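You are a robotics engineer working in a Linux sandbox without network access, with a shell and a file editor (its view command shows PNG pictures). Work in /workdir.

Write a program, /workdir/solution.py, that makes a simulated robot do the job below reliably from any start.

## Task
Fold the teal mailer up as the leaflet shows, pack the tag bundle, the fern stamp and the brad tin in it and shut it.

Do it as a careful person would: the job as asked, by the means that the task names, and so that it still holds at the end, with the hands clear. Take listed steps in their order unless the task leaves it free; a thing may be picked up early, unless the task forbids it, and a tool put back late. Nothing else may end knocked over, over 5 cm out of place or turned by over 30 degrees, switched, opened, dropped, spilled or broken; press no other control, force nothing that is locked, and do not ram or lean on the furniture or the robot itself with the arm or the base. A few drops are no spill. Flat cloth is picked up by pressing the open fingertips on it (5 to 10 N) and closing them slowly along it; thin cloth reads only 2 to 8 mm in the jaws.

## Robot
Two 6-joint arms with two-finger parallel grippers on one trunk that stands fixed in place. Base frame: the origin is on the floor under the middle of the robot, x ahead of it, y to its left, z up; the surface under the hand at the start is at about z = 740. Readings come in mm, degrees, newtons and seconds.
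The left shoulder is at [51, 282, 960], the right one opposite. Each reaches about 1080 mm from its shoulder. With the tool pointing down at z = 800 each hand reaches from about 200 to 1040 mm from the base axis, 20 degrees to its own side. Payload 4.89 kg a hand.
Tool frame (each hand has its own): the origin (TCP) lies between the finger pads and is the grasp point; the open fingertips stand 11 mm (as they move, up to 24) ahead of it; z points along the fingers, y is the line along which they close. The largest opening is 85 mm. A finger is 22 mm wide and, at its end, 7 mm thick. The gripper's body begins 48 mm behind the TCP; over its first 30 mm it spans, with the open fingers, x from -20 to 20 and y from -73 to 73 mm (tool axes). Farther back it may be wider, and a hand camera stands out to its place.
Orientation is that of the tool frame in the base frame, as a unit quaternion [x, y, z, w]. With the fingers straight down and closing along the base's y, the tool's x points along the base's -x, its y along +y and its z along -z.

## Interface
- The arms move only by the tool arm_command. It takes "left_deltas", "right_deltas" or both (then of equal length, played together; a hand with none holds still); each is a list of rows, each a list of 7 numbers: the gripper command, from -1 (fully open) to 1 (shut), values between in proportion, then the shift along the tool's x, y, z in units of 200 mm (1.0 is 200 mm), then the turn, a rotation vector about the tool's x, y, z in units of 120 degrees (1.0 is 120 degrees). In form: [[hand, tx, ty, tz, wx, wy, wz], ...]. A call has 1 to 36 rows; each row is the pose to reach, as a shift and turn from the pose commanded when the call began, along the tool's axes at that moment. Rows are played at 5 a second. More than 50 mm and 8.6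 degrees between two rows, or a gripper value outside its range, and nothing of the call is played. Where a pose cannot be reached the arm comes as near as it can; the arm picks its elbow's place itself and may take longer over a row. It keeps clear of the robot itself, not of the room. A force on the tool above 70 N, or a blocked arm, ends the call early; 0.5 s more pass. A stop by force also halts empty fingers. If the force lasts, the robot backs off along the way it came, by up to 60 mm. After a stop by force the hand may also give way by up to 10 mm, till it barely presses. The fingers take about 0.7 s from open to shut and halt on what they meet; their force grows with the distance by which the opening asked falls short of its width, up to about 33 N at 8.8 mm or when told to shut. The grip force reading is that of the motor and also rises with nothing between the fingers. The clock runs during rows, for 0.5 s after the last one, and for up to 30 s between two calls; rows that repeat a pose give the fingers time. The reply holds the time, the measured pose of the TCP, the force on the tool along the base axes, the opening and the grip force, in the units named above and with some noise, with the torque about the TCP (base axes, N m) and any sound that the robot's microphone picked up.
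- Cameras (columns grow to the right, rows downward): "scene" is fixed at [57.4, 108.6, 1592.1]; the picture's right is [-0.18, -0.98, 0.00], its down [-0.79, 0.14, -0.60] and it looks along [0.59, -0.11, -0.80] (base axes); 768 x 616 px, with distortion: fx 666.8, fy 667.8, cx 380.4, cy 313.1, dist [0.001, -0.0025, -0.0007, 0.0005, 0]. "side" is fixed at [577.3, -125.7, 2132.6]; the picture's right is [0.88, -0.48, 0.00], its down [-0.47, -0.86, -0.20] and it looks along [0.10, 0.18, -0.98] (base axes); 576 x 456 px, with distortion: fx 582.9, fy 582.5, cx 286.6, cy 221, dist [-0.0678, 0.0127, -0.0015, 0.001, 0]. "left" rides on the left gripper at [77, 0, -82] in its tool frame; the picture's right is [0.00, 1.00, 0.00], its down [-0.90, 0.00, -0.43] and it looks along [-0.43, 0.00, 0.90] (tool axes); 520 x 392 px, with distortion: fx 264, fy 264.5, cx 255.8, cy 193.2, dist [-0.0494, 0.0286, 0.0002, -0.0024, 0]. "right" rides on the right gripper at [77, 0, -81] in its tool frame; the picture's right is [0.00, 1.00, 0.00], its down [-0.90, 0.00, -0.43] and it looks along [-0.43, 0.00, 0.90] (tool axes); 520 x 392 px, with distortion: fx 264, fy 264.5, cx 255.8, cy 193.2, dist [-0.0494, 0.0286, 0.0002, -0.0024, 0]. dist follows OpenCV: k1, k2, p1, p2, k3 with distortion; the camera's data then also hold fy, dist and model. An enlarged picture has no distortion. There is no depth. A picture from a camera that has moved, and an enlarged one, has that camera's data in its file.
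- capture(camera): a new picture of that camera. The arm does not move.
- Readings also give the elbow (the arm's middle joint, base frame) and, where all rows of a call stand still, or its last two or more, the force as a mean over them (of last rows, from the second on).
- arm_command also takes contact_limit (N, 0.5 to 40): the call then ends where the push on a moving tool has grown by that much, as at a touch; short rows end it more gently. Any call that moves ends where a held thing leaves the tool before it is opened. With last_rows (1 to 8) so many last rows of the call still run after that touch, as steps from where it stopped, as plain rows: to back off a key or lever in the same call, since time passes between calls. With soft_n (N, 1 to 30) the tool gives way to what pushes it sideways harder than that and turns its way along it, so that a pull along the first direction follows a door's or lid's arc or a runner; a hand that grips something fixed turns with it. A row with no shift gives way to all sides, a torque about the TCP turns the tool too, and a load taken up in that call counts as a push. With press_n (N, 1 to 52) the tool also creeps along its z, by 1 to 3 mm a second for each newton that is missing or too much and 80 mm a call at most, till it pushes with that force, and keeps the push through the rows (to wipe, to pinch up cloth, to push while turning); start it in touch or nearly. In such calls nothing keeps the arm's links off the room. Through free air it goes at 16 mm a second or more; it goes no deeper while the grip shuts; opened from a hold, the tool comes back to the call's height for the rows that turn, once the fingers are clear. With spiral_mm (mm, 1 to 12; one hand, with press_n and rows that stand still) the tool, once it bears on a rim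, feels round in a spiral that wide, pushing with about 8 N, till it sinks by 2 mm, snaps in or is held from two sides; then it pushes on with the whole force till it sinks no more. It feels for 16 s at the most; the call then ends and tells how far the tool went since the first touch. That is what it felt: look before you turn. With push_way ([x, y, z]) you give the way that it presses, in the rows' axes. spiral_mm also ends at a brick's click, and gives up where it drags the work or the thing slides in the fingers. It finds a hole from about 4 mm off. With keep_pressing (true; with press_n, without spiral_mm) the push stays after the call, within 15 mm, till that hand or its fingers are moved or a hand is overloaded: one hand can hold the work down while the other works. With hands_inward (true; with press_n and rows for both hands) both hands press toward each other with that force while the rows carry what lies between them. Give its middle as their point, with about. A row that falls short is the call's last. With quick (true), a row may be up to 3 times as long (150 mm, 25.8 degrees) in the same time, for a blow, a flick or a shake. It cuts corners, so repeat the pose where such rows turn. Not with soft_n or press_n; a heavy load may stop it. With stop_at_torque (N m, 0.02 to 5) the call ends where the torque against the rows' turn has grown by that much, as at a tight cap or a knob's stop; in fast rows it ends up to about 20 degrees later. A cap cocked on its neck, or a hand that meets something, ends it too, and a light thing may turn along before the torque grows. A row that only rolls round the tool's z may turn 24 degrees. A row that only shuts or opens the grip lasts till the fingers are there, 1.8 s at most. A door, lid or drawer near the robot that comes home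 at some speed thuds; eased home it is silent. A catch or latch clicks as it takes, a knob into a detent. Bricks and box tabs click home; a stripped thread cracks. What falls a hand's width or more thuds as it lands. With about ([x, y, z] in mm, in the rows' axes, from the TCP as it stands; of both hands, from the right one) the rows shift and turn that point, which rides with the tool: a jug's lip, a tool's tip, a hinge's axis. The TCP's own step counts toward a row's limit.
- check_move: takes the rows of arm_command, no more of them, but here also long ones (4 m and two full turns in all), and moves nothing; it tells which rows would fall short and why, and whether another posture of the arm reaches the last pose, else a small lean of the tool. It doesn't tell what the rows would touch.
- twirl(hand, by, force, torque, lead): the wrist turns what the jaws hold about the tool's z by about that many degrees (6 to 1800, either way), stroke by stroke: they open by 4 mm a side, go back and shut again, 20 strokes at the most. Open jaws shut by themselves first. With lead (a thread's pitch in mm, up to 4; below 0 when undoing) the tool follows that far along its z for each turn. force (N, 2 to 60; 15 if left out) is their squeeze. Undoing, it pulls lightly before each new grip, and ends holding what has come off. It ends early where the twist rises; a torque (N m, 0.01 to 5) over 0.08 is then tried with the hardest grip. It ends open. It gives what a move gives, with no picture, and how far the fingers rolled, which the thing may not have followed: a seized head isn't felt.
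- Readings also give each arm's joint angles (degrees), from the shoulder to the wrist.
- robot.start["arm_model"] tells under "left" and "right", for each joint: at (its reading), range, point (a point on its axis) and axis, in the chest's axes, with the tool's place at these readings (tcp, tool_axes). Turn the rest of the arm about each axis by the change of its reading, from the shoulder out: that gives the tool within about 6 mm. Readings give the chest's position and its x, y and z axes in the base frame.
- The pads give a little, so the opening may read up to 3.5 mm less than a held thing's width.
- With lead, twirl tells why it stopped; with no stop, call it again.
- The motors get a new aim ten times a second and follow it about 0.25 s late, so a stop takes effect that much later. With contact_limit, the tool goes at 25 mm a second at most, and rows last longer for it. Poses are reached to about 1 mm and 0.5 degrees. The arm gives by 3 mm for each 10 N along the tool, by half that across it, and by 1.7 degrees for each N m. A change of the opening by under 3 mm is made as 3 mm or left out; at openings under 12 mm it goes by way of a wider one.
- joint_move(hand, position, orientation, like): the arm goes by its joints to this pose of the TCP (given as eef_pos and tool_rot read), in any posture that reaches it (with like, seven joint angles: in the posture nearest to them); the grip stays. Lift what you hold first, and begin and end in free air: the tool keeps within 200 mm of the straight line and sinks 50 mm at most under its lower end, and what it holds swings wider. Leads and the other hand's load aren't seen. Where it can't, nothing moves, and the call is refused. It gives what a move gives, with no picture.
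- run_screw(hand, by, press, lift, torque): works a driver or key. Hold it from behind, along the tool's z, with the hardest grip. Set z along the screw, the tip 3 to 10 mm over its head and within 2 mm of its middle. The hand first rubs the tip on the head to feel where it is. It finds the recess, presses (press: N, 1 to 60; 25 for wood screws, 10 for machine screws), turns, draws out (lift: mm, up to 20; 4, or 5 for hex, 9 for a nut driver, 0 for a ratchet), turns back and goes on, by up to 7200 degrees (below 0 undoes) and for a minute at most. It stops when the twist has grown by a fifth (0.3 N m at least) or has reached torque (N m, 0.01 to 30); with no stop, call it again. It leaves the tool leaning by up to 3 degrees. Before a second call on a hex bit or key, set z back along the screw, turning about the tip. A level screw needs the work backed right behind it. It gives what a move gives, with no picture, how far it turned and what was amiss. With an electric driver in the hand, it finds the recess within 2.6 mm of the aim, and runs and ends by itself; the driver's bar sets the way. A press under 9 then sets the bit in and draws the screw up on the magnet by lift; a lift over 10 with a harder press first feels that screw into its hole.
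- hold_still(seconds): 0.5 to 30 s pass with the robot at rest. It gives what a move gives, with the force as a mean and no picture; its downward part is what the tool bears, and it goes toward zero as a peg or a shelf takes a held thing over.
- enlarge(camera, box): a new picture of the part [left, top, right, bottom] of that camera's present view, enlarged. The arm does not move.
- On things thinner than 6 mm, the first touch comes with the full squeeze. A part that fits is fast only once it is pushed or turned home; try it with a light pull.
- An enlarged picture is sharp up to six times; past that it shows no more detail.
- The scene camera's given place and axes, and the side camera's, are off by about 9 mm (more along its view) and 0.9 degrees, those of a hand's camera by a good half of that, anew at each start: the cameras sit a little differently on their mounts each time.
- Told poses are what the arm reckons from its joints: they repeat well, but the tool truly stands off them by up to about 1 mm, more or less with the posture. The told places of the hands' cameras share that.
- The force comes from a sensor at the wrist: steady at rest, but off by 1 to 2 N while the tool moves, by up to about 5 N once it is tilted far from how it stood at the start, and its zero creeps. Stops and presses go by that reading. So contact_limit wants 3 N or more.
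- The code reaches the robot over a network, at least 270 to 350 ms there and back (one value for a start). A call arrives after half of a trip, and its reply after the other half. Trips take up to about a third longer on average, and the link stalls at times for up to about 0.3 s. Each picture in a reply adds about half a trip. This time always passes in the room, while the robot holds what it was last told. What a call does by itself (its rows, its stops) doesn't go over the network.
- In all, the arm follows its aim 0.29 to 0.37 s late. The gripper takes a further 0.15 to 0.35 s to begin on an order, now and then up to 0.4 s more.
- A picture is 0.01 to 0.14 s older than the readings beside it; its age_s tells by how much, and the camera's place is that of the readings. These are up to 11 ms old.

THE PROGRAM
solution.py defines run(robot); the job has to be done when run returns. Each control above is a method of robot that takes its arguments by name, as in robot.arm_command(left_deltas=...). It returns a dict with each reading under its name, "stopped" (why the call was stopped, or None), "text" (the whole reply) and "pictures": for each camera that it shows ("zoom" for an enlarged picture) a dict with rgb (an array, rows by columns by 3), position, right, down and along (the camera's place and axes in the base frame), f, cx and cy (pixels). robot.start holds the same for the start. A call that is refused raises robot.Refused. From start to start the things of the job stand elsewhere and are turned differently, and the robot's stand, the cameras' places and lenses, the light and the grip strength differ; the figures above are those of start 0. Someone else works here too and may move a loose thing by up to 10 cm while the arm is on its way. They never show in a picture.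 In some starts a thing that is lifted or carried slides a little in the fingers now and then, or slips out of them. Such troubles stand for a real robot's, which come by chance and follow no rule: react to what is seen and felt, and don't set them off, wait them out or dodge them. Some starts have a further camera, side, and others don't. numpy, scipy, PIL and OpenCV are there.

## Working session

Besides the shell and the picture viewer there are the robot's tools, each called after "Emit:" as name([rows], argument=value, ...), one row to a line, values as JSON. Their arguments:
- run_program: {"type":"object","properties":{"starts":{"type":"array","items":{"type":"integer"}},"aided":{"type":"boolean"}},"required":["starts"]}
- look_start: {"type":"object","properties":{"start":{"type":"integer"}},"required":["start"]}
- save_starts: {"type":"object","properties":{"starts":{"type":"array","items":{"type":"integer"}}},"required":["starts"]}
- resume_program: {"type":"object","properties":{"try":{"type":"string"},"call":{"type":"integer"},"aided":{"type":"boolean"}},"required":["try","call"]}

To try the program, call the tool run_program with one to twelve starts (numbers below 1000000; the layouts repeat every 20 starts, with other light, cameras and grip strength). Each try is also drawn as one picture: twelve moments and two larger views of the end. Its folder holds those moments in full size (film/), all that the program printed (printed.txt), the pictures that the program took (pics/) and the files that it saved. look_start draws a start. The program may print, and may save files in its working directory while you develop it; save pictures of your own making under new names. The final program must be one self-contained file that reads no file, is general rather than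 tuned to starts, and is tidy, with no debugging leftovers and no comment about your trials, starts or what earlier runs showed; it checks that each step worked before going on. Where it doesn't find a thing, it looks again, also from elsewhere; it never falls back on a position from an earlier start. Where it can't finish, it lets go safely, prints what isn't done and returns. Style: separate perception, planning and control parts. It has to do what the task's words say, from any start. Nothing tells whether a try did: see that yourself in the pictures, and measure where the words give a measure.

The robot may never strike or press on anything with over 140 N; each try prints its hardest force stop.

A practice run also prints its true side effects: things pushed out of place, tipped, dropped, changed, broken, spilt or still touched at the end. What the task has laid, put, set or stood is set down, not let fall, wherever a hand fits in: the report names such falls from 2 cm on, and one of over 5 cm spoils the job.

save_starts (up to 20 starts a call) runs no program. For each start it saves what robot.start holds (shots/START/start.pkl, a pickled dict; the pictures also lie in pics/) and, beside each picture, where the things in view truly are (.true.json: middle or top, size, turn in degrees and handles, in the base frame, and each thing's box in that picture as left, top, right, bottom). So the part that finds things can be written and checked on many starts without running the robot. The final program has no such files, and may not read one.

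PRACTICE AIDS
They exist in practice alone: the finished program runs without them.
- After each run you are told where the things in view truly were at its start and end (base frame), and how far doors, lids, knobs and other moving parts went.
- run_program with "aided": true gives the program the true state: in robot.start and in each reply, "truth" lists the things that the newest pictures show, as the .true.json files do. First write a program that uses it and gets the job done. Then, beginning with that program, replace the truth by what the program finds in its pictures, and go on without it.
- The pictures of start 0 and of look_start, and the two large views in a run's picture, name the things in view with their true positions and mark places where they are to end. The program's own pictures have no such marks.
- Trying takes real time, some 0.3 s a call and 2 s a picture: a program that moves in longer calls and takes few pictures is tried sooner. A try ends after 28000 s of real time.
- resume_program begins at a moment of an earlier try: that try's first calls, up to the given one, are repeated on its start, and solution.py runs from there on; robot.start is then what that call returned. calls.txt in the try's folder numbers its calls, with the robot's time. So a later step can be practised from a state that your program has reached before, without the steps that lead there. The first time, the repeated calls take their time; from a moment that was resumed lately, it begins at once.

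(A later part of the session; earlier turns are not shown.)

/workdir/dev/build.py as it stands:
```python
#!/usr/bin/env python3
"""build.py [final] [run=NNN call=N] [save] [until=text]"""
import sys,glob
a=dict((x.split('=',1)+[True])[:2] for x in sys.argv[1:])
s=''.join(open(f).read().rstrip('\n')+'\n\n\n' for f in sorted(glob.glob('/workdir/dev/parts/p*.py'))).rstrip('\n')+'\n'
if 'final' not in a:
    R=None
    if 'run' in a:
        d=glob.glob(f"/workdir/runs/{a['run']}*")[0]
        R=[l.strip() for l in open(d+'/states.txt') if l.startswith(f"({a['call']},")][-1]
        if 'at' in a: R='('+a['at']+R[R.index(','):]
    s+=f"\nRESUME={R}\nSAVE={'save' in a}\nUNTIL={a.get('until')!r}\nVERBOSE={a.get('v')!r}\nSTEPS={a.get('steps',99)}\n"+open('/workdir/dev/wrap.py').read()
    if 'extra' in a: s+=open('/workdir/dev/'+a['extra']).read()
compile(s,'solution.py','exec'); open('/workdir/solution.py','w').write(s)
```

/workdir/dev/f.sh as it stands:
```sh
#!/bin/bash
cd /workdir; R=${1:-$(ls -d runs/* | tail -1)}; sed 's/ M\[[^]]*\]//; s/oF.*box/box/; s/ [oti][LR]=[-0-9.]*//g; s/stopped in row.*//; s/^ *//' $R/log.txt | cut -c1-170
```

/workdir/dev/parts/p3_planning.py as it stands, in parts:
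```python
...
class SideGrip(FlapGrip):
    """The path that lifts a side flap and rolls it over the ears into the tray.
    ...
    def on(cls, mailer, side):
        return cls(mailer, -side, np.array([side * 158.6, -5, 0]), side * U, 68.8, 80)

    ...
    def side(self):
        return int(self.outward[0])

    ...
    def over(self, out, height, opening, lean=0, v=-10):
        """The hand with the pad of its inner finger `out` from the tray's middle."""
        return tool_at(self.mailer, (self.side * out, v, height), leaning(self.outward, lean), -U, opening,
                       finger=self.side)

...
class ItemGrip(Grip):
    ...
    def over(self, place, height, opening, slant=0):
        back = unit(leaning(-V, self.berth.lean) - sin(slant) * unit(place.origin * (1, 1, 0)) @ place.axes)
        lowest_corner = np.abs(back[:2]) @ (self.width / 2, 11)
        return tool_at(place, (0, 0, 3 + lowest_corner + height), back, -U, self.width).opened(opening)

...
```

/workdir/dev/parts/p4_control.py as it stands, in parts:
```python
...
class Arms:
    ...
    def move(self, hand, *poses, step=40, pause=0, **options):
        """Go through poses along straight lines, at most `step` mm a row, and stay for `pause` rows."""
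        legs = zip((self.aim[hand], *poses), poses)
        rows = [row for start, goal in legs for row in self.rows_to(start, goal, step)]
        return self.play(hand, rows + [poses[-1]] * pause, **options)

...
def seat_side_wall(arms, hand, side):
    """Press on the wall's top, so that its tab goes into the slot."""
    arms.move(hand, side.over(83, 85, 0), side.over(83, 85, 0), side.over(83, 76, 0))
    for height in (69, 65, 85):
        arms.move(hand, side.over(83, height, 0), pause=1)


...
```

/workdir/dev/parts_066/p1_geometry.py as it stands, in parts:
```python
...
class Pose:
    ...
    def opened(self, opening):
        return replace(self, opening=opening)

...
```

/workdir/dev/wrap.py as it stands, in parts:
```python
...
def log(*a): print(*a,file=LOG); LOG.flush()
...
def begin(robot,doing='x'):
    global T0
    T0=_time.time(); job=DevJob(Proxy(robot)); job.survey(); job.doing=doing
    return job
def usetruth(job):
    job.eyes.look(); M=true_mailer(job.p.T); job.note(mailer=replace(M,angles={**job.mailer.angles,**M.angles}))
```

Emit:
resume_program(try="074_start58", call=288, aided=true)

```text
start 58: the program ran to its end; ended at 826 s after 35 calls; force stops 0; side effects: swap box is still touched; swap box left back ear is still touched; swap box left side is still touched; picture: runs/076_start58/film.png
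truly, at the start (base frame, mm): teal mailer middle [414.0, 156.0, 741.0], turned -40.0 degrees; tag bundle middle [813.0, -110.0, 748.0], turned -41.0 degrees; teal mailer inside top [416.0, 159.0, 743.0], turned -40.0 degrees; fern stamp middle [630.0, -90.0, 748.0], turned 35.0 degrees; brad tin middle [676.0, -146.0, 748.0], turned -135.0 degrees; teal mailer tuck flap middle [574.0, 345.0, 741.0], turned to -0.0 degrees (shut 90.0, open 0.0); teal mailer right lid wing middle [600.0, 219.0, 741.0], turned to 0.0 degrees (shut 90.0, open 0.0); teal mailer lid middle [523.0, 285.0, 741.0], turned to -0.0 degrees (shut 90.0, open 0.0); teal mailer right inner wall middle [562.0, 30.0, 741.0], turned to -0.0 degrees (shut 90.0, open 0.0); teal mailer back wall middle [469.0, 221.0, 741.0], turned to -0.0 degrees (shut 90.0, open 0.0); teal mailer right back ear middle [550.0, 150.0, 741.0], turned to 0.0 degrees (shut 90.0, open 0.0); teal mailer left lid wing middle [445.0, 350.0, 741.0], turned to 0.0 degrees (shut 90.0, open 0.0); teal mailer right wall top middle [535.0, 53.0, 741.0], turned to -0.0 degrees (shut 90.0, open 0.0); teal mailer left back ear middle [386.0, 289.0, 741.0], turned to 0.0 degrees (shut 90.0, open 0.0); teal mailer right front ear middle [442.0, 23.0, 741.0], turned to -0.0 degrees (shut 90.0, open 0.0); teal mailer right outer wall middle [507.0, 77.0, 741.0], turned to -0.0 degrees (shut 90.0, open 0.0)
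truly, at the end (base frame, mm): teal mailer middle [532.0, 203.0, 742.0], turned -40.0 degrees; tag bundle middle [813.0, -110.0, 748.0], turned -41.0 degrees; teal mailer inside top [535.0, 206.0, 743.0], turned -40.0 degrees; fern stamp middle [630.0, -90.0, 748.0], turned 35.0 degrees; brad tin middle [676.0, -146.0, 748.0], turned -135.0 degrees; teal mailer left back ear middle [486.0, 279.0, 774.0], turned to 90.6 degrees (shut 90.0, open 0.0); teal mailer right wall top middle [597.0, 148.0, 809.0], turned to 87.4 degrees (shut 90.0, open 0.0); teal mailer left front ear middle [448.0, 236.0, 774.0], turned to 87.0 degrees (shut 90.0, open 0.0); teal mailer left outer wall middle [439.0, 281.0, 742.0], turned to 0.3 degrees (shut 90.0, open 0.0); teal mailer right lid wing middle [644.0, 178.0, 858.0], turned to -1.2 degrees (shut 90.0, open 0.0); teal mailer right inner wall middle [594.0, 150.0, 777.0], turned to 92.0 degrees (shut 90.0, open 0.0); teal mailer right outer wall middle [600.0, 146.0, 776.0], turned to 89.6 degrees (shut 90.0, open 0.0); teal mailer right front ear middle [579.0, 126.0, 774.0], turned to 89.4 degrees (shut 90.0, open 0.0); teal mailer left wall top middle [411.0, 305.0, 742.0], turned to -0.1 degrees (shut 90.0, open 0.0); teal mailer back wall middle [565.0, 242.0, 775.0], turned to 89.5 degrees (shut 90.0, open 0.0); teal mailer left lid wing middle [488.0, 308.0, 858.0], turned to 0.0 degrees (shut 90.0, open 0.0)
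truly, parts that move: teal mailer tuck flap turns from 90 (shut) to 0 (open) degrees: -0 at the start, -0 to -0 on the way, -0 at the end; teal mailer right lid wing turns from 90 (shut) to 0 (open) degrees: 0 at the start, -1.3 to 0 on the way, -1.2 at the end; teal mailer lid turns from 90 (shut) to 0 (open) degrees: -0 at the start, -0 to -0 on the way, -0 at the end; teal mailer right inner wall turns from 90 (shut) to 0 (open) degrees: -0 at the start, -0 to 110.5 on the way, 92 at the end; teal mailer back wall turns from 90 (shut) to 0 (open) degrees: -0 at the start, -0 to 89.6 on the way, 89.5 at the end; teal mailer right back ear turns from 90 (shut) to 0 (open) degrees: 0 at the start, 0 to 0 on the way, 0 at the end; teal mailer left lid wing turns from 90 (shut) to 0 (open) degrees: 0 at the start, 0 to 0 on the way, 0 at the end; teal mailer right wall top turns from 90 (shut) to 0 (open) degrees: -0 at the start, -0 to 98.7 on the way, 87.4 at the end
```

```bash
cd /workdir; dev/f.sh
```

```text
.293 r [74.5 -9.7 29.6] o38.9 F[-1.2 -0.6  2.1] box[0. 0.]0.0 F=89.8 B=89.6 feL=87.1 beL=91.0 feR=89.4 wR=-1.3 footR=(44.6,14.2|89.3,98.3,47.3)
.294 r [77.2 -9.9 13.6] o33.3 F[-0.5 -0.5  1.9] box[0. 0.]0.0 footR=(58.3,6.9|89.1,98.2,61.0)
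.295 r [89.  -9.7 25.1] o34.7 F[-7.7  1.  -1.9] box[3.  0.5]0.6 footR=(65.4,6.0|89.0,86.7,79.1)
.296 r [83.6 -9.7 26.1] o19.3 F[-3.4 -0.2  1.2] box[3.  0.5]0.6 footR=(68.0,5.9|89.1,81.5,86.6)
.297 r [ 85.6 -10.   26.1] o14.3 F[ 2.6 -0.6  1.8] box[2.7 0.2]0.6 footR=(74.6,5.8|89.5,72.3,101.5)
.298 r [75.1 -9.9 29.9] o38.9 F[0.5 0.  1.2] box[2.6 0.1]0.6 footR=(45.8,18.0|87.7,73.3,72.8)
.299 r [77.6 -9.3 13.7] o33.3 F[ 0.1 -0.7  0.9] box[2.1 0.3]0.6 footR=(57.9,9.3|88.6,82.1,76.7)
#300 STOP 
.300 r [81.4 -9.9 16.9] o33.3 F[-0.3 -0.3  0.7] box[2.1 0.3]0.6 footR=(60.7,8.3|88.7,81.0,80.4)
.301 r [ 90.8 -10.2  26.7] o33.9 F[-3.8 -0.6 -0.7] box[2.1 0.3]0.6 footR=(68.6,5.9|89.1,80.4,88.2)
.302 r [ 83.5 -10.3  26.9] o17.9 F[-2.4 -0.4  0.4] box[2.1 0.3]0.6 footR=(68.9,6.0|89.1,79.7,89.2)
.303 r [85.  -9.8 27.4] o13.7 F[ 3.3 -2.2  2.1] box[1.9 0.6]0.6 footR=(75.5,5.8|90.0,70.7,103.9)
.304 r [ 74.4 -10.2  30.4] o38.4 F[ 0.3 -0.4  0.4] box[1.9 0.6]0.6  footR=(75.9,5.8|89.6,70.8,104.1)
.305 r [ 76.5 -10.4  14.2] o33.6 F[ 0.5 -0.3  1. ] box[1.9 0.6]0.6  footR=(75.8,5.8|89.6,70.8,104.0)
.306 r [92.4 -9.9 26.9] o33.6 F[ 0.3 -0.2  0.4] box[1.9 0.6]0.6  footR=(75.8,5.8|89.6,70.9,103.9)
.307 r [84.8 -9.7 27.4] o17.6 F[ 0.4 -0.6  0.7] box[1.9 0.6]0.6  footR=(75.7,5.8|89.6,70.9,103.8)
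.308 r [ 86.2 -10.5  27. ] o9.2 F[ 6.1 -0.8  0.6] box[1.4 0.2]0.4 footR=(81.7,5.6|90.3,69.5,110.5)
.309 r [84.9 -9.8 27.2] o30.5 F[ 1.1 -0.5  0.3] box[1.3 0. ]0.4 footR=(80.6,4.9|89.7,76.3,102.9)
.310 r [ 84.8 -10.4  84.5] o30.5 F[ 0.7 -0.5  0.2] box[1.3 0. ]0.4  footR=(80.7,4.8|89.7,76.8,102.5)
.311 r [ 83.3 -10.2  76. ] o0.0 F[ 0.8 -0.3  0.9] box[1.3 0. ]0.6  footR=(80.7,4.8|89.7,77.1,102.2)
#312 heard: click
.312 r [83.3 -9.8 70.8] o0.0 F[ 0.5 -0.5  4.6] box[1.3 0. ]0.6 footR=(80.6,4.2|89.6,81.8,97.5)
.313 r [83.3 -9.7 70.1] o0.0 F[ 0.1 -2.1 11.2] box[1.3 0. ]0.6 footR=(80.6,3.5|89.6,87.6,91.8)
.314 r [ 82.6 -10.1  84.7] o0.0 F[ 0.2 -0.1  0.8] box[1.2 0.2]0.6  footR=(80.6,3.5|89.6,87.7,91.7)
second
.315 r [ 84.8 -10.   84.8] o30.0 F[ 0.6 -0.3  0.9] box[1.2 0.2]0.6 
.316 r [ 84.9 -10.2   9.6] o30.0 F[0.5 0.  1. ] box[1.2 0.2]0.6 
.317 r [ 86.3 -10.    9.9] o9.2 F[ 5.6 -2.2  1.2] box[1.2 0.2]0.4  footR=(81.8,3.4|90.0,88.1,92.3)
.318 r [ 85.3 -10.3  10.1] o30.5 F[ 0.6 -0.8  1. ] box[1.  0.3]0.6  footR=(80.6,3.6|89.6,87.0,92.4)
.319 r [ 84.6 -10.1  85.2] o30.5 F[ 0.6 -0.1  1. ] box[1.  0.3]0.6 
.320 r [ 83.  -10.2  76.2] o0.0 F[ 0.2 -0.2  1. ] box[1.  0.3]0.6 
.321 r [82.7 -9.8 70.2] o0.0 F[-0.   0.6  3.9] box[1.  0.3]0.6  footR=(80.6,3.6|89.6,87.2,92.2)
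.322 r [82.7 -9.7 69.9] o0.0 F[-0.2 -1.3 10.3] box[1.  0.3]0.6 
.323 r [ 82.6 -10.1  84.5] o0.0 F[0.7 0.2 1. ] box[1.  0.3]0.6  footR=(80.6,3.6|89.6,87.4,92.0)
```

```bash
cd /workdir; sed 's/ M\[[^]]*\]//; s/oF.*box/box/; s/stopped in row.*//; s/^ *//' runs/074_start58/log.txt | cut -c1-170 | sed -n '/^\.280/,/^\.325/p'
```

```text
.280 r [168.1 -10.1  95.1] o50.1 F[ 1.2 -0.2  2.3] box[-1.1 -0.7]-0.2 oR=59.8 tR=5.5 iR=10.1
.281 r [137.5 -10.   83.7] o50.4 F[ 1.5 -0.3  2.6] box[-1.1 -0.7]-0.2 oR=73.3 tR=6.4 iR=11.0
.282 r [117.3  -9.9  69. ] o50.4 F[1.3 0.3 2.6] box[-1.1 -0.7]-0.2 feR=89.2 oR=86.5
.283 r [108.8 -10.1  69.7] o50.7 F[3.6 1.1 5.3] box[-1.3 -0.8]-0.2 beR=90.0 oR=90.4 tR=11.7 iR=13.1
.284 r [99.5 -9.8 72.4] o52.4 F[3.6 0.3 4.8] box[-1.3 -0.8]-0.2 tR=19.1 iR=20.8
.285 r [ 91.  -10.   73.9] o53.2 F[ 3.7 -0.9  2.8] box[-1.4 -0.9]-0.2 tR=30.5
.286 r [78.4 -9.9 71.6] o53.5 F[ 2.5 -1.3  2.8] box[-1.4 -0.9]-0.2 tR=52.7
.287 r [ 69.2 -10.1  55.8] o54.0 F[ 1.5 -0.3  3.6] box[-1.4 -0.9]-0.2 tR=84.6
.288 r [ 68.6 -10.3  45.1] o45.6 F[ 0.1 -0.2  4.5] box[-1.4 -0.9]-0.2 tR=98.7 iR=29.1
.289 r [ 73.1 -10.1  30.4] o38.1 F[-0.3 -0.6  2.9] box[-1.3 -0.8]-0.2 oR=89.4 iR=46.7
.290 r [ 75.4 -10.3  14.7] o33.6 F[-0.6  0.   2.3] box[-1.3 -0.8]-0.2 iR=60.5
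.291 r [ 86.6 -10.3  26.1] o36.1 F[-12.2   0.6  -2.5] box[ 1.7 -0.4]0.5 oL=1.5 tR=94.4 iR=68.5
.292 r [82.8 -9.6 26.5] o19.6 F[-2.  -0.5  0.9] box[ 2.1 -0.5]0.5 tR=83.5 iR=83.8
.293 r [ 83.9 -10.1  27.4] o15.1 F[ 3.3 -0.7  1.4] box[ 1.7 -0.4]0.5 tR=73.5 iR=99.3
.294 r [ 73.1 -10.2  30.2] o38.1 F[ 0.8 -0.2  0.9] box[ 1.4 -0.6]0.5 
.295 r [75.7 -9.9 14.4] o33.6 F[ 0.4 -0.6  1.8] box[ 1.1 -0.6]0.5 oL=0.2 tR=79.1 iR=78.3
.296 r [90.4 -9.7 26.8] o33.9 F[-2.8 -0.8 -0.6] box[ 1.1 -0.6]0.5 iR=89.6
.297 r [ 83.8 -10.6  27.3] o16.8 F[ 0.5 -0.6  0.6] box[ 1.1 -0.6]0.5 tR=73.9 iR=98.4
.298 r [ 85.8 -10.1  27.2] o9.2 F[ 5.1 -0.7  1. ] box[ 0.7 -0.7]0.5 tR=69.8 iR=110.3
.299 r [ 84.1 -10.1  27.1] o30.5 F[ 0.7 -0.6  0.5] box[ 0.4 -0.4]0.5 
.300 r [ 83.9 -10.2  85. ] o30.5 F[ 0.3 -0.5  0.4] box[ 0.4 -0.4]0.5 
.301 r [ 82.6 -10.1  76.2] o0.0 F[ 0.1 -0.2  1.2] box[ 0.4 -0.4]0.5 
.302 r [ 82.8 -10.3  72.1] o0.0 F[ 0.7 -1.5  6.2] box[ 0.4 -0.4]0.5 iR=109.3
.303 r [ 82.7 -10.2  71.9] o0.0 F[-0.1 -3.3 14.4] box[ 0.4 -0.4]0.5 
.304 r [82.6 -9.6 85.5] o0.0 F[ 0.6 -0.4  0.5] box[ 0.4 -0.4]0.5 
.305 r [ 69.6 -80.   85.3] o0.0 F[ 0.6 -0.   0.5] box[ 0.3 -0.2]0.5 
.306 r [ 69.1 -80.3  50.7] o0.0 F[ 0.6 -0.7  1. ] box[ 0.3 -0.2]0.5 
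.307 r [ 69.6 -61.7  50.4] o0.0 F[ 1.9 -3.1  1.3] box[0.3 0. ]0.5 F=91.4 oR=83.2 tR=60.1 iR=64.8
.308 r [ 69.  -80.   50.7] o0.0 F[ 0.4 -0.   0.3] box[0.3 0. ]0.5 F=90.1 feR=87.6 oR=51.4 tR=54.4 iR=61.2
.309 r [ 69.1 -79.8  85.2] o0.0 F[ 0.3 -0.8  0.9] box[0.3 0. ]0.5 
.310 r [ 81.8 -10.4  76.1] o0.0 F[ 0.6 -0.3  1.1] box[0.3 0. ]0.5 beR=89.1
.311 r [ 81.8 -10.6  70.7] o0.0 F[ 0.6 -1.2  4.1] box[0.3 0. ]0.5 tR=55.6 iR=63.2
.312 r [ 81.8 -10.4  70.3] o0.0 F[ 0.7 -4.7 10.3] box[0.3 0. ]0.5 
.313 r [81.6 -9.6 85.2] o0.0 F[ 0.9 -0.   0.4] box[0.2 0.2]0.5 
trouble with 'raise the back wall and roll a side wall in': the side wall's tab did not click home
.314 l [-85.4  26.3   4.2] o30.8 F[ 0.4  2.6 10.9] box[0.3 0. ]0.5 B=44.2 beL=89.2 tR=53.4 iR=61.1
.315 l [-86.4  11.9  87.9] o26.9 F[-0.1  1.9 -0.6] box[0.3 0. ]0.5 
.316 r [ 82.2 -10.  175.1] o0.0 F[ 0.3 -0.4  0.7] box[0.3 0. ]0.5 
.317 l [-126.8  -35.7  270.1] o85.1 F[ 0.4  0.6 -0.6] box[0.3 0. ]0.5 
.318 l [-149.   -23.6  347.5] o85.1 F[ 0.6  1.6 -0.4] box[0.3 0. ]0.5 
.319 r [114.7 -24.4 308.4] o85.1 F[ 0.8 -0.2  1.8] box[0.3 0. ]0.5 
.320 r [119.3 -23.5 347.5] o85.1 F[ 0.3 -0.3  1.7] box[0.3 0. ]0.5 
inspect ov=0.94 #324 t=850 err [0.9 0.3] 0.4 F=90/90 B=45/44 feL=86/87 beL=90/89 feR=87/88 beR=90/89 oR=51/50 tR=41/53 iR=69/61
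slide to [-151.9  -86.4  -34.4] [left slack 30] #324 real=177
aim moved=0.8 ov=0.95 #330 t=874 err [0.9 1.1] 0.3 
inspect ov=0.93 #342 t=907 err [0.5 0.7] 0.0 F=90/90 B=45/43 feL=86/87 beL=90/89 feR=87/88 beR=90/89 oR=51/50 tR=41/53 iR=69/61
raise the back wall and roll a side wall in [right slack 19] #342 real=203
.343 r [ 80.3  22.9 153.7] o34.7 F[ 0.2 -0.2 -0.7] box[-0.5 -0.7]-0.0 B=43.3
.344 r [ 84.5  11.8 124.3] o34.7 F[ 0.2  0.2 -0.8] box[-0.5 -0.7]-0.0 
.345 l [-134.1   -0.1   97.3] o59.9 F[ 0.4 -0.4  0.2] box[-0.5 -0.7]-0.0 
aim moved=0.6 ov=0.95 #349 t=931 err [0.1 0.2] 0.0 
.350 l [-135.4   -0.2   10.1] o59.9 F[ 0.6 -0.3  0.2] box[-0.1 -0.2]-0.0 
.351 l [-135.     0.7    5.7] o63.6 F[ 3.5 -2.8 27.5] box[-0.1 -0. ]-0.0 tL=1.2
aim moved=0.6 ov=0.93 #355 t=938 err [0.8 0.1] 0.1 
back 43.6/43.3 #359 t=938 err [0.8 0.2] 0.1 
.360 r [87.1 39.9 31.2] o66.1 F[5.  0.5 8.6] box[-1.6  0.8]0.3 feR=129.9 oR=48.0 tR=110.9 iR=3.8
.361 r [86.9 39.7 30.8] o64.7 F[4.5 0.7 8.3] box[-1.6  0.8]0.3 feR=128.8
trouble with 'raise the back wall and roll a side wall in': the right hand closed to 64.7 mm, which is not the card
.362 r [87.8 40.  31.7] o61.6 F[4.  0.6 8.2] box[-1.6  0.8]0.3 feR=123.0 tR=108.1 iR=6.5
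#363 STOP 
.363 r [85.8 46.3 58.8] o41.7 F[1.5 3.5 5.1] box[-1.6  0.8]0.3 feR=87.6 oR=57.0 tR=88.1 iR=5.2
#364 STOP 
.364 r [ 85.   56.1 110.2] o30.0 F[ 0.7 -0.   2.7] box[-1.6  0.8]0.3 oR=51.1 tR=70.6 iR=1.2
.365 r [ 85.4  57.  111.8] o28.3 F[ 0.4 -0.2  3. ] box[-1.6  0.8]0.3 
#366 STOP 
.366 l [-135.7   -0.5   54.6] o59.6 F[ 0.6 -0.4 -0.6] box[-1.6  0.8]0.3 
.367 l [-134.9    0.9   94.5] o59.6 F[ 0.8 -0.8 -0.8] box[-1.6  0.8]0.3 
.368 l [-181.1   33.6  323.2] o85.1 F[ 0.4 -0.2 -0.5] box[-1.6  1. ]0.4 F=87.9
.369 r [ 83.5  48.7 286.9] o85.1 F[0.4 0.  1.2] box[-1.6  1. ]0.4 
.370 r [ 87.4  33.3 323.3] o85.1 F[0.3 0.1 0.2] box[-1.6  1. ]0.4 
inspect ov=0.93 #374 t=986 err [ 0.4 -0. ] -0.1 F=90/88 B=44/43 feL=86/87 beL=90/89 feR=87/88 beR=90/89 oR=51/51 tR=41/70 iR=69/1
slide to [-152.   -66.2  -42.3] [left slack 30] #374 real=250
aim moved=0.4 ov=0.94 #381 t=1017 err [0.6 0.3] -0.1 
inspect ov=0.93 #393 t=1051 err [0.8 0.4] 0.2 F=90/90 B=44/42 feL=86/87 beL=90/89 feR=87/88 beR=90/89 oR=51/51 tR=41/70 iR=69/1
raise the back wall and roll a side wall in [right slack 27] #393 real=279
.394 r [ 79.9  19.5 155.4] o35.3 F[ 0.7  0.3 -0.7] box[-0.8 -0.4]-0.2 F=89.9
.395 r [ 84.7   9.6 124.8] o35.3 F[ 0.4  0.2 -0.8] box[-0.8 -0.4]-0.2 
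.396 l [-134.7   -0.4   96.8] o59.9 F[ 1.  -0.3  0.6] box[-0.8 -0.4]-0.2 
aim moved=1.0 ov=0.93 #400 t=1075 err [-0.2  0.3] 0.2 
.401 l [-134.3    0.2   10.5] o59.9 F[ 0.8 -0.5  0.2] box[ 0.2 -0.3]-0.2 
.402 l [-134.3    0.7    5.9] o63.6 F[ 4.3 -2.8 27.6] box[ 0.2 -0.3]-0.2 
aim moved=0.3 ov=0.91 #406 t=1082 err [1.  0.4] 0.3 
back 42.9/42.5 #410 t=1082 err [1.  0.4] -0.1 
.411 r [86.  38.5 25.1] o35.6 F[2.2 1.1 5.1] box[-2.  -0.3]0.2 B=37.9 feR=108.8 beR=98.2 oR=9.6 tR=138.2 iR=27.3
.412 r [83.1 37.3 24.2] o3.1 F[-3.7  0.9  5.5] box[-1.8 -0.6]-0.2 feR=93.5 beR=89.2 oR=1.4 tR=128.4 iR=40.5
.413 r [83.5 26.3  9.5] o3.1 F[-3.8  2.3  2.5] box[-1.8 -0.2]0.2 B=80.5 feR=89.5 oR=-0.0 tR=124.5 iR=57.8
.414 r [83.4 26.2  9.2] o3.1 F[ 0.1 -2.3 19.3] box[-1.8 -0.4]0.2 tR=125.7 iR=56.5
#415 STOP 
.415 l [-135.5   -1.4   54. ] o59.1 F[ 1.  -0.5 -0.6] box[-1.8 -0.4]0.2 feR=91.1
.416 l [-134.5    0.2   95. ] o59.1 F[ 0.8 -0.6 -0.6] box[-1.8 -0.2]0.2 tR=127.2 iR=54.9
.417 l [-191.1   -5.   102.9] o85.1 F[ 0.8 -0.7 -0.5] box[-2.   0.1]0.2 F=83.2 feR=92.3
back 81.6/80.9 #421 t=1107 err [-0.1  0.6] -0.1 
trouble with 'raise the back wall and roll a side wall in': the back wall stands at 82 degrees
.422 r [85.6 26.   6.5] o30.5 F[ 0.4 -0.  13.2] box[ 2.6 -1.9]0.1 B=44.4
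.423 r [87.1 11.  88.6] o26.9 F[ 0.6  0.1 -0.9] box[ 3.  -2.1]0.1 feR=97.0 oR=6.5 iR=53.7
.424 l [-189.4   -5.3  191.7] o85.1 F[ 0.1 -0.4 -0.7] box[ 3.  -2.1]0.1 
.425 l [-184.1   -9.   311.7] o85.1 F[ 0.7 -0.4 -0.5] box[ 3.  -2.1]0.1 
.426 l [-181.7  -12.4  347.2] o85.1 F[ 1.  -0.3 -0.3] box[ 3.  -2.1]0.1 
.427 r [ 84.7  -1.2 288.4] o85.1 F[ 0.5 -0.  -0.1] box[ 3.  -2.1]0.1 
.428 r [ 88.8 -12.2 347. ] o85.1 F[ 0.3 -0.  -0.4] box[ 3.  -2.1]0.1 
inspect ov=0.90 #432 t=1143 err [ 0.1 -0.3] 0.1 F=90/83 B=45/44 feL=86/87 beL=90/89 feR=87/97 beR=90/89 oR=51/6 tR=41/128 iR=69/54
raise the back wall and roll a side wall in [right slack 28] #432 real=341
.433 r [ 82.1  12.8 160.6] o35.3 F[ 0.5 -0.  -0.9] box[-0.1  0.3]-0.1 
.434 r [ 85.9  11.2 124.6] o35.3 F[ 0.1 -0.1 -1.1] box[-0.1  0.3]-0.1 
.435 l [-134.9   -0.9   97. ] o60.5 F[ 0.7 -0.7  0.1] box[-0.1  0.3]-0.1 
aim moved=1.4 ov=0.92 #439 t=1167 err [0.2 0.5] 0.4 
.440 l [-134.7   -0.3   10.9] o60.5 F[ 0.6 -0.2 -0.1] box[-0.2 -0.5]-0.4 
.441 l [-134.7    0.8    5.8] o63.6 F[ 4.5 -2.7 27.4] box[-0.2 -0.5]-0.4 
aim moved=1.9 ov=0.90 #445 t=1174 err [0.9 0.7] 0.4 
back 45.2/44.3 #449 t=1174 err [0.9 0.7] 0.4 
.450 r [85.3 36.2 24.5] o35.3 F[1.  0.5 2.7] box[-0.9 -0.4]-0.4 feR=98.1 iR=52.5
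.451 r [84.1 35.9 23. ] o3.1 F[-1.8  0.2  2.6] box[-0.9 -0.4]-0.4 
.452 r [84.2 26.5  9.8] o3.1 F[-2.3  2.7  1.5] box[-0.9 -0.2]-0.4 B=81.7 feR=96.9 oR=-0.0 tR=133.4 iR=48.3
.453 r [84.  26.4  9.5] o3.1 F[ 0.3 -2.3 19.3] box[-0.9 -0.4]-0.4 
#454 STOP 
.454 l [-135.2   -1.5   54.1] o58.8 F[ 1.  -0.7 -0.4] box[-0.9 -0.2]-0.4 
.455 l [-135.2    0.2   94.7] o58.8 F[ 1.  -0.6 -0.7] box[-0.9 -0.2]-0.4 
.456 l [-191.    -4.3  102.4] o84.8 F[ 0.6 -0.5 -0.6] box[-1.1 -0.2]-0.4 tR=134.3 iR=47.3
back 82.9/82.3 #460 t=1199 err [-0.3  0.8] 0.2 
trouble with 'raise the back wall and roll a side wall in': the back wall stands at 83 degrees
.461 r [85.2 26.6  6.5] o30.0 F[ 0.3 -0.4 12.4] box[ 1.5 -1.7]0.3 B=44.2
.462 r [86.5 11.1 88.1] o26.9 F[ 0.1 -0.3 -1.4] box[ 2.3 -2.3]0.3 feR=101.1 oR=5.8
.463 l [-189.2   -5.4  192.4] o84.8 F[ 0.4 -0.1 -0.9] box[ 2.5 -2.3]0.3 
.464 l [-181.6  -13.5  346.5] o84.8 F[ 0.6 -0.3 -0.2] box[ 2.5 -2.3]0.3 
.465 r [ 83.9  -2.4 288.5] o85.1 F[ 0.6 -0.4 -0.6] box[ 2.5 -2.3]0.3 
.466 r [ 88.3 -14.1 346.6] o85.1 F[ 1.1  0.1 -0.3] box[ 2.5 -2.3]0.3 
inspect ov=0.89 #470 t=1224 err [0.4 0.3] 0.0 F=90/83 B=45/44 feL=86/87 beL=90/89 feR=87/101 beR=90/89 oR=51/6 tR=41/134 iR=69/47
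raise the back wall and roll a side wall in [right slack 28] #470 real=400
.471 r [ 80.3  11.1 160.9] o35.6 F[ 0.7 -0.2 -0.8] box[-0.4 -0.3]-0.0 
.472 r [ 84.5   9.5 125.1] o35.6 F[ 0.5 -0.3 -1.2] box[-0.4 -0.3]-0.0 
.473 l [-133.9    0.5   96.9] o59.9 F[ 1.  -0.5  0.4] box[-0.4 -0.3]-0.0 
aim moved=0.5 ov=0.92 #477 t=1247 err [0.4 0.5] 0.2 
.478 l [-135.    -0.3   10.8] o59.9 F[ 0.7 -0.9  0.7] box[-0.4 -0.5]-0.2 
.479 l [-135.     0.5    6. ] o63.6 F[ 4.8 -3.  29. ] box[-0.4 -0.5]-0.2 
aim moved=1.2 ov=0.90 #483 t=1254 err [1.1 0.7] 0.2 
back 44.7/44.0 #487 t=1254 err [1.1 0.7] 0.2 
.488 r [85.5 37.2 24.1] o35.6 F[ 1.  -0.1  3.3] box[-1.1 -0.7]-0.2 tR=132.6
.489 r [84.2 36.7 22.9] o3.1 F[-1.3  0.2  2.5] box[-1.1 -0.7]-0.2 
.490 r [84.2 27.1  9.9] o3.1 F[-4.   2.2  2. ] box[-1.  -0.3]-0.2 B=82.0 feR=99.0 oR=-0.0 tR=136.1 iR=45.5
.491 r [84.2 27.1  9.6] o3.1 F[ 0.  -2.5 19.4] box[-1.  -0.3]-0.2 
#492 STOP 
.492 l [-135.6   -0.4   52.9] o50.7 F[ 0.8 -0.3 -0.3] box[-1.  -0.3]-0.2 
.493 l [-135.4    0.2   95.5] o60.5 F[ 1.2 -0.7 -0.3] box[-1.  -0.3]-0.2 
.494 l [-190.5   -4.7  101.9] o85.1 F[ 0.6 -0.4 -0.7] box[-1.   0.1]-0.2 
back 83.0/82.6 #498 t=1280 err [-0.7  0.5] -0.0 
trouble with 'raise the back wall and roll a side wall in': the back wall stands at 83 degrees
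.499 r [86.2 27.3  6.6] o29.7 F[-0.7 -0.6 12.2] box[ 1.8 -1.6]0.7 B=44.2
.500 r [86.5 12.  88.1] o26.9 F[ 0.5 -0.2 -1.1] box[ 2.4 -2. ]0.3 feR=102.4 oR=5.7
.501 l [-189.5   -6.1  192.5] o85.1 F[ 0.5 -0.5 -0.5] box[ 2.6 -2.2]0.2 
.502 l [-180.9  -13.9  346.4] o85.1 F[ 1.  -0.2 -0.6] box[ 2.6 -2.2]0.2 
.503 r [ 83.4  -2.5 290.8] o85.1 F[ 0.5  0.1 -0.3] box[ 2.6 -2.2]0.2 
.504 r [ 87.2 -13.9 347.3] o85.1 F[ 0.4  0.2 -0.7] box[ 2.6 -2.2]0.2 
inspect ov=0.89 #508 t=1307 err [0.6 0.5] 0.1 F=90/83 B=44/44 feL=86/87 beL=90/89 feR=87/102 beR=90/89 oR=51/6 tR=41/136 iR=69/46
ENDED Lost("'raise the back wall and roll a side wall in' keeps failing")
```

```bash
cd /workdir; cat > dev/x6.py <<'E'

def run(robot):
    job=begin(robot,'wall'); usetruth(job); arms=job.arms; hand='right'; side=SideGrip.on(job.mailer,1)
    arms.aim['left']=arms.aim['left'].opened(0)
    log('hard press')
    arms.move(hand, side.over(83, 76, 0))
    for height in (69, 65, 62, 59, 56, 85):
        arms.move(hand, side.over(83, height, 0), pause=1)
    log('rock')
    arms.move(hand, side.over(83, 76, 0), side.over(83, 66, 0),pause=1)
    for out in (80,77,83,86,89,83):
        arms.move(hand, side.over(out, 66, 0), pause=1)
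    arms.move(hand, side.over(83, 85, 0), pause=1)
E
python3 dev/build.py run=066_start58 call=210 at=304 v=wall extra=x6.py
```

```text
(no output)
```

Emit:
resume_program(try="074_start58", call=304, aided=true)

```text
start 58: the program ran to its end; ended at 821 s after 19 calls; force stops 0; side effects: swap box is still touched; swap box left back ear is still touched; swap box left side is still touched; picture: runs/077_start58/film.png
truly, at the start (base frame, mm): teal mailer middle [414.0, 156.0, 741.0], turned -40.0 degrees; tag bundle middle [813.0, -110.0, 748.0], turned -41.0 degrees; teal mailer inside top [416.0, 159.0, 743.0], turned -40.0 degrees; fern stamp middle [630.0, -90.0, 748.0], turned 35.0 degrees; brad tin middle [676.0, -146.0, 748.0], turned -135.0 degrees; teal mailer tuck flap middle [574.0, 345.0, 741.0], turned to -0.0 degrees (shut 90.0, open 0.0); teal mailer right lid wing middle [600.0, 219.0, 741.0], turned to 0.0 degrees (shut 90.0, open 0.0); teal mailer lid middle [523.0, 285.0, 741.0], turned to -0.0 degrees (shut 90.0, open 0.0); teal mailer right inner wall middle [562.0, 30.0, 741.0], turned to -0.0 degrees (shut 90.0, open 0.0); teal mailer back wall middle [469.0, 221.0, 741.0], turned to -0.0 degrees (shut 90.0, open 0.0); teal mailer right back ear middle [550.0, 150.0, 741.0], turned to 0.0 degrees (shut 90.0, open 0.0); teal mailer left lid wing middle [445.0, 350.0, 741.0], turned to 0.0 degrees (shut 90.0, open 0.0); teal mailer right wall top middle [535.0, 53.0, 741.0], turned to -0.0 degrees (shut 90.0, open 0.0); teal mailer left back ear middle [386.0, 289.0, 741.0], turned to 0.0 degrees (shut 90.0, open 0.0); teal mailer right front ear middle [442.0, 23.0, 741.0], turned to -0.0 degrees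 (shut 90.0, open 0.0); teal mailer right outer wall middle [507.0, 77.0, 741.0], turned to -0.0 degrees (shut 90.0, open 0.0)
truly, at the end (base frame, mm): teal mailer middle [533.0, 203.0, 742.0], turned -40.0 degrees; tag bundle middle [813.0, -110.0, 748.0], turned -41.0 degrees; teal mailer inside top [535.0, 206.0, 743.0], turned -40.0 degrees; fern stamp middle [630.0, -90.0, 748.0], turned 35.0 degrees; brad tin middle [676.0, -146.0, 748.0], turned -135.0 degrees; teal mailer left back ear middle [486.0, 279.0, 774.0], turned to 90.4 degrees (shut 90.0, open 0.0); teal mailer right inner wall middle [607.0, 141.0, 808.0], turned to 62.8 degrees (shut 90.0, open 0.0); teal mailer left front ear middle [448.0, 235.0, 774.0], turned to 87.0 degrees (shut 90.0, open 0.0); teal mailer left outer wall middle [439.0, 281.0, 742.0], turned to 0.2 degrees (shut 90.0, open 0.0); teal mailer right lid wing middle [645.0, 179.0, 858.0], turned to -1.2 degrees (shut 90.0, open 0.0); teal mailer right wall top middle [632.0, 120.0, 798.0], turned to 53.0 degrees (shut 90.0, open 0.0); teal mailer right front ear middle [580.0, 125.0, 774.0], turned to 87.6 degrees (shut 90.0, open 0.0); teal mailer left wall top middle [411.0, 304.0, 742.0], turned to -0.1 degrees (shut 90.0, open 0.0); teal mailer right outer wall middle [617.0, 133.0, 768.0], turned to 51.7 degrees (shut 90.0, open 0.0); teal mailer back wall middle [566.0, 243.0, 775.0], turned to 89.5 degrees (shut 90.0, open 0.0); teal mailer left lid wing middle [488.0, 308.0, 858.0], turned to 0.0 degrees (shut 90.0, open 0.0)
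truly, parts that move: teal mailer tuck flap turns from 90 (shut) to 0 (open) degrees: -0 at the start, -0 to -0 on the way, -0 at the end; teal mailer right lid wing turns from 90 (shut) to 0 (open) degrees: 0 at the start, -1.3 to 0 on the way, -1.2 at the end; teal mailer lid turns from 90 (shut) to 0 (open) degrees: -0 at the start, -0 to -0 on the way, -0 at the end; teal mailer right inner wall turns from 90 (shut) to 0 (open) degrees: -0 at the start, -0 to 110.3 on the way, 62.8 at the end; teal mailer back wall turns from 90 (shut) to 0 (open) degrees: -0 at the start, -0 to 89.6 on the way, 89.5 at the end; teal mailer right back ear turns from 90 (shut) to 0 (open) degrees: 0 at the start, 0 to 0 on the way, 0 at the end; teal mailer left lid wing turns from 90 (shut) to 0 (open) degrees: 0 at the start, 0 to 0 on the way, 0 at the end; teal mailer right wall top turns from 90 (shut) to 0 (open) degrees: -0 at the start, -0 to 98.7 on the way, 53 at the end
```

```bash
cd /workdir; dev/f.sh
```

```text
hard press
.309 r [ 83.  -10.5  75.4] o0.0 F[ 0.8 -0.4  1.2] box[0. 0.]0.0 B=89.5 feL=87.0 beL=90.4 feR=89.5 wR=-1.2 footR=(80.3,5.7|89.9,69.4,109.3)
.310 r [ 82.7 -10.6  71.9] o0.0 F[ 1.2 -2.2  7.7] box[0.2 0.2]0.0  footR=(80.3,5.6|89.9,69.5,109.2)
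.311 r [ 82.6 -10.7  71.7] o0.0 F[ 0.1 -3.4 14.1] box[0.2 0.2]0.0  footR=(80.1,5.6|89.9,69.5,109.1)
.312 r [ 82.6 -10.6  71.6] o0.0 F[-0.2 -5.7 21. ] box[0.2 0.2]0.0  footR=(80.1,5.6|89.9,69.6,109.0)
.313 r [ 82.6 -10.4  71.5] o0.0 F[-0.6 -6.8 26.4] box[0.2 0.2]0.0  footR=(80.1,5.6|89.8,69.7,108.9)
.314 r [ 82.6 -10.2  71.4] o0.0 F[-0.4 -8.8 32.5] box[0.2 0.2]0.0  footR=(80.1,5.6|89.8,69.8,108.8)
.315 r [ 82.8 -10.4  84.9] o0.0 F[ 0.5 -0.3  0.5] box[0.2 0.2]0.0  footR=(80.0,5.7|89.9,69.4,109.1)
rock
.316 r [ 83.  -10.6  71.6] o0.0 F[ 0.9 -5.3 13.6] box[0.2 0.2]0.0  footR=(80.1,5.6|89.9,69.6,109.0)
.317 r [ 82.4 -10.6  71.5] o0.0 F[ 5.1 -4.4 13.2] box[0.2 0.2]0.0  footR=(80.0,5.6|90.4,68.9,109.6)
.318 r [ 82.3 -10.4  71.5] o0.0 F[10.1 -2.9 12.6] box[0.  0.4]0.0 
.319 r [ 82.8 -10.5  71.7] o0.0 F[ 0.  -3.6 14.1] box[0.  0.4]0.0  footR=(80.0,5.6|89.9,69.6,108.9)
.320 r [85.1 -9.4 71.8] o0.0 F[-1.  -2.5 13.7] box[0.  0.4]0.0  footR=(79.9,5.7|89.8,69.6,108.8)
.321 r [87.1 -9.1 71.2] o0.0 F[-1.7 -1.2 12.2] box[0.  0.4]0.0 
.322 r [86.6 -9.3 71.2] o0.0 F[ 7.9 -0.7 12.9] box[0.  0.4]0.0  footR=(79.9,5.7|90.4,68.9,109.5)
.323 r [ 82.4 -10.6  85. ] o0.0 F[ 0.7 -0.3  0.7] box[0.  0.4]0.0 feR=87.6
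```

```bash
cd /workdir; cat > dev/x6.py <<'E'

def run(robot):
    job=begin(robot,'wall'); usetruth(job); arms=job.arms; hand='right'; side=SideGrip.on(job.mailer,1)
    arms.aim['left']=arms.aim['left'].opened(0)
    arms.move(hand, side.over(70, 85, 30),pause=3)
    arms.move(hand, side.over(70, 27, 30),pause=1)
    arms.move(hand, side.over(76, 27, 17),step=5,pause=2)
    arms.move(hand, side.over(84, 27, 0),step=5,pause=2)
    for z in (25,23,21,19,17):
        arms.move(hand, side.over(84, z, 0),step=5,pause=1)
    arms.move(hand, side.over(70, 20, 30),pause=2)
    arms.move(hand, side.over(70, 85, 30))
    seat_side_wall(arms, hand, side)
E
python3 dev/build.py run=066_start58 call=210 at=304 v=wall extra=x6.py
```

```text
(no output)
```

Emit:
resume_program(try="074_start58", call=304, aided=true)

```text
start 58: the program ran to its end; ended at 823 s after 19 calls; force stops 0; side effects: swap box is still touched; swap box left back ear is still touched; swap box left side is still touched; picture: runs/078_start58/film.png
truly, at the start (base frame, mm): teal mailer middle [414.0, 156.0, 741.0], turned -40.0 degrees; tag bundle middle [813.0, -110.0, 748.0], turned -41.0 degrees; teal mailer inside top [416.0, 159.0, 743.0], turned -40.0 degrees; fern stamp middle [630.0, -90.0, 748.0], turned 35.0 degrees; brad tin middle [676.0, -146.0, 748.0], turned -135.0 degrees; teal mailer tuck flap middle [574.0, 345.0, 741.0], turned to -0.0 degrees (shut 90.0, open 0.0); teal mailer right lid wing middle [600.0, 219.0, 741.0], turned to 0.0 degrees (shut 90.0, open 0.0); teal mailer lid middle [523.0, 285.0, 741.0], turned to -0.0 degrees (shut 90.0, open 0.0); teal mailer right inner wall middle [562.0, 30.0, 741.0], turned to -0.0 degrees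 (shut 90.0, open 0.0); teal mailer back wall middle [469.0, 221.0, 741.0], turned to -0.0 degrees (shut 90.0, open 0.0); teal mailer right back ear middle [550.0, 150.0, 741.0], turned to 0.0 degrees (shut 90.0, open 0.0); teal mailer left lid wing middle [445.0, 350.0, 741.0], turned to 0.0 degrees (shut 90.0, open 0.0); teal mailer right wall top middle [535.0, 53.0, 741.0], turned to -0.0 degrees (shut 90.0, open 0.0); teal mailer left back ear middle [386.0, 289.0, 741.0], turned to 0.0 degrees (shut 90.0, open 0.0); teal mailer right front ear middle [442.0, 23.0, 741.0], turned to -0.0 degrees (shut 90.0, open 0.0); teal mailer right outer wall middle [507.0, 77.0, 741.0], turned to -0.0 degrees (shut 90.0, open 0.0)
truly, at the end (base frame, mm): teal mailer middle [533.0, 203.0, 742.0], turned -40.0 degrees; tag bundle middle [813.0, -110.0, 748.0], turned -41.0 degrees; teal mailer inside top [535.0, 206.0, 743.0], turned -40.0 degrees; fern stamp middle [630.0, -90.0, 748.0], turned 35.0 degrees; brad tin middle [676.0, -146.0, 748.0], turned -135.0 degrees; teal mailer left back ear middle [486.0, 279.0, 774.0], turned to 90.4 degrees (shut 90.0, open 0.0); teal mailer right wall top middle [598.0, 148.0, 809.0], turned to 85.1 degrees (shut 90.0, open 0.0); teal mailer left front ear middle [448.0, 235.0, 774.0], turned to 87.0 degrees (shut 90.0, open 0.0); teal mailer left outer wall middle [439.0, 281.0, 742.0], turned to 0.2 degrees (shut 90.0, open 0.0); teal mailer right lid wing middle [645.0, 179.0, 858.0], turned to -1.2 degrees (shut 90.0, open 0.0); teal mailer right inner wall middle [595.0, 151.0, 777.0], turned to 94.2 degrees (shut 90.0, open 0.0); teal mailer right outer wall middle [601.0, 146.0, 776.0], turned to 89.6 degrees (shut 90.0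, open 0.0); teal mailer right front ear middle [579.0, 126.0, 774.0], turned to 89.5 degrees (shut 90.0, open 0.0); teal mailer left wall top middle [411.0, 304.0, 742.0], turned to -0.1 degrees (shut 90.0, open 0.0); teal mailer back wall middle [566.0, 242.0, 775.0], turned to 89.5 degrees (shut 90.0, open 0.0); teal mailer left lid wing middle [488.0, 308.0, 858.0], turned to 0.0 degrees (shut 90.0, open 0.0)
truly, parts that move: teal mailer tuck flap turns from 90 (shut) to 0 (open) degrees: -0 at the start, -0 to -0 on the way, -0 at the end; teal mailer right lid wing turns from 90 (shut) to 0 (open) degrees: 0 at the start, -1.2 to 0 on the way, -1.2 at the end; teal mailer lid turns from 90 (shut) to 0 (open) degrees: -0 at the start, -0 to -0 on the way, -0 at the end; teal mailer right inner wall turns from 90 (shut) to 0 (open) degrees: -0 at the start, -0 to 109.6 on the way, 94.2 at the end; teal mailer back wall turns from 90 (shut) to 0 (open) degrees: -0 at the start, -0 to 89.5 on the way, 89.5 at the end; teal mailer right back ear turns from 90 (shut) to 0 (open) degrees: 0 at the start, 0 to 0 on the way, 0 at the end; teal mailer left lid wing turns from 90 (shut) to 0 (open) degrees: 0 at the start, 0 to 0 on the way, 0 at the end; teal mailer right wall top turns from 90 (shut) to 0 (open) degrees: -0 at the start, -0 to 85.1 on the way, 85.1 at the end
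```

```bash
cd /workdir; dev/f.sh
```

```text
.309 r [ 84.8 -10.8  85.2] o30.0 F[ 0.2 -0.4  0.8] box[0. 0.]0.0 B=89.5 feL=87.0 beL=90.4 feR=89.5 wR=-1.2 footR=(80.3,5.7|89.9,69.4,109.3)
.310 r [ 84.7 -10.6  26.5] o30.0 F[ 0.4 -0.8  1.1] box[0.2 0.2]0.0 F=89.7
.311 r [ 84.6 -10.8  27.2] o16.8 F[ 0.6 -0.6  0.7] box[0.2 0.2]0.0  footR=(80.2,5.7|89.9,69.4,109.2)
.312 r [ 85.2 -10.6  26.7] o9.2 F[3.8 0.2 0.6] box[0.2 0.2]0.0 footR=(81.8,5.5|90.1,70.5,109.6)
.313 r [ 85.2 -10.6  26.3] o9.2 F[ 2.6 -0.   3.7] box[0.  0.1]0.0  footR=(81.8,5.5|90.1,70.6,109.5)
.314 r [ 85.1 -10.6  26.3] o9.2 F[ 2.6 -1.6  8.3] box[0.  0.1]0.0 
.315 r [ 85.1 -10.6  26.3] o9.2 F[ 2.4 -2.8 12.9] box[0.  0.1]0.0  footR=(81.8,5.5|90.1,70.7,109.4)
.316 r [ 85.1 -10.6  26.2] o9.2 F[ 2.1 -4.2 16.4] box[0.  0.1]0.0  footR=(81.8,5.4|90.1,70.9,109.2)
.317 r [ 85.2 -10.3  26.1] o9.2 F[ 1.9 -5.4 19.6] box[-0.1  0.2]0.0 footR=(81.7,5.3|90.1,71.9,108.2)
.318 r [ 84.9 -10.5  20.1] o30.5 F[ 0.5 -0.4  0.7] box[-0.1  0.2]0.0 footR=(80.6,5.0|89.7,75.7,103.5)
.319 r [ 84.6 -10.6  85.1] o30.5 F[0.3 0.1 0.7] box[-0.1  0.2]0.0  footR=(80.6,4.9|89.7,76.1,103.1)
.320 r [ 82.8 -10.9  75.6] o0.0 F[ 0.5 -0.5  0.7] box[-0.1  0.2]0.0  footR=(80.6,4.9|89.7,76.3,102.9)
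#321 heard: click
.321 r [ 82.3 -10.2  70.8] o0.0 F[0.3 1.3 5.3] box[-0.1  0.2]0.0 footR=(80.6,4.3|89.6,80.9,98.4)
.322 r [ 82.2 -10.3  70.2] o0.0 F[ 0.1 -2.  11.5] box[-0.1  0.2]0.0 footR=(80.5,3.9|89.6,84.9,94.4)
.323 r [ 82.4 -10.5  84.9] o0.0 F[-0.1 -0.2  0.7] box[-0.1  0.2]0.0  footR=(80.5,3.8|89.6,85.1,94.2)
```

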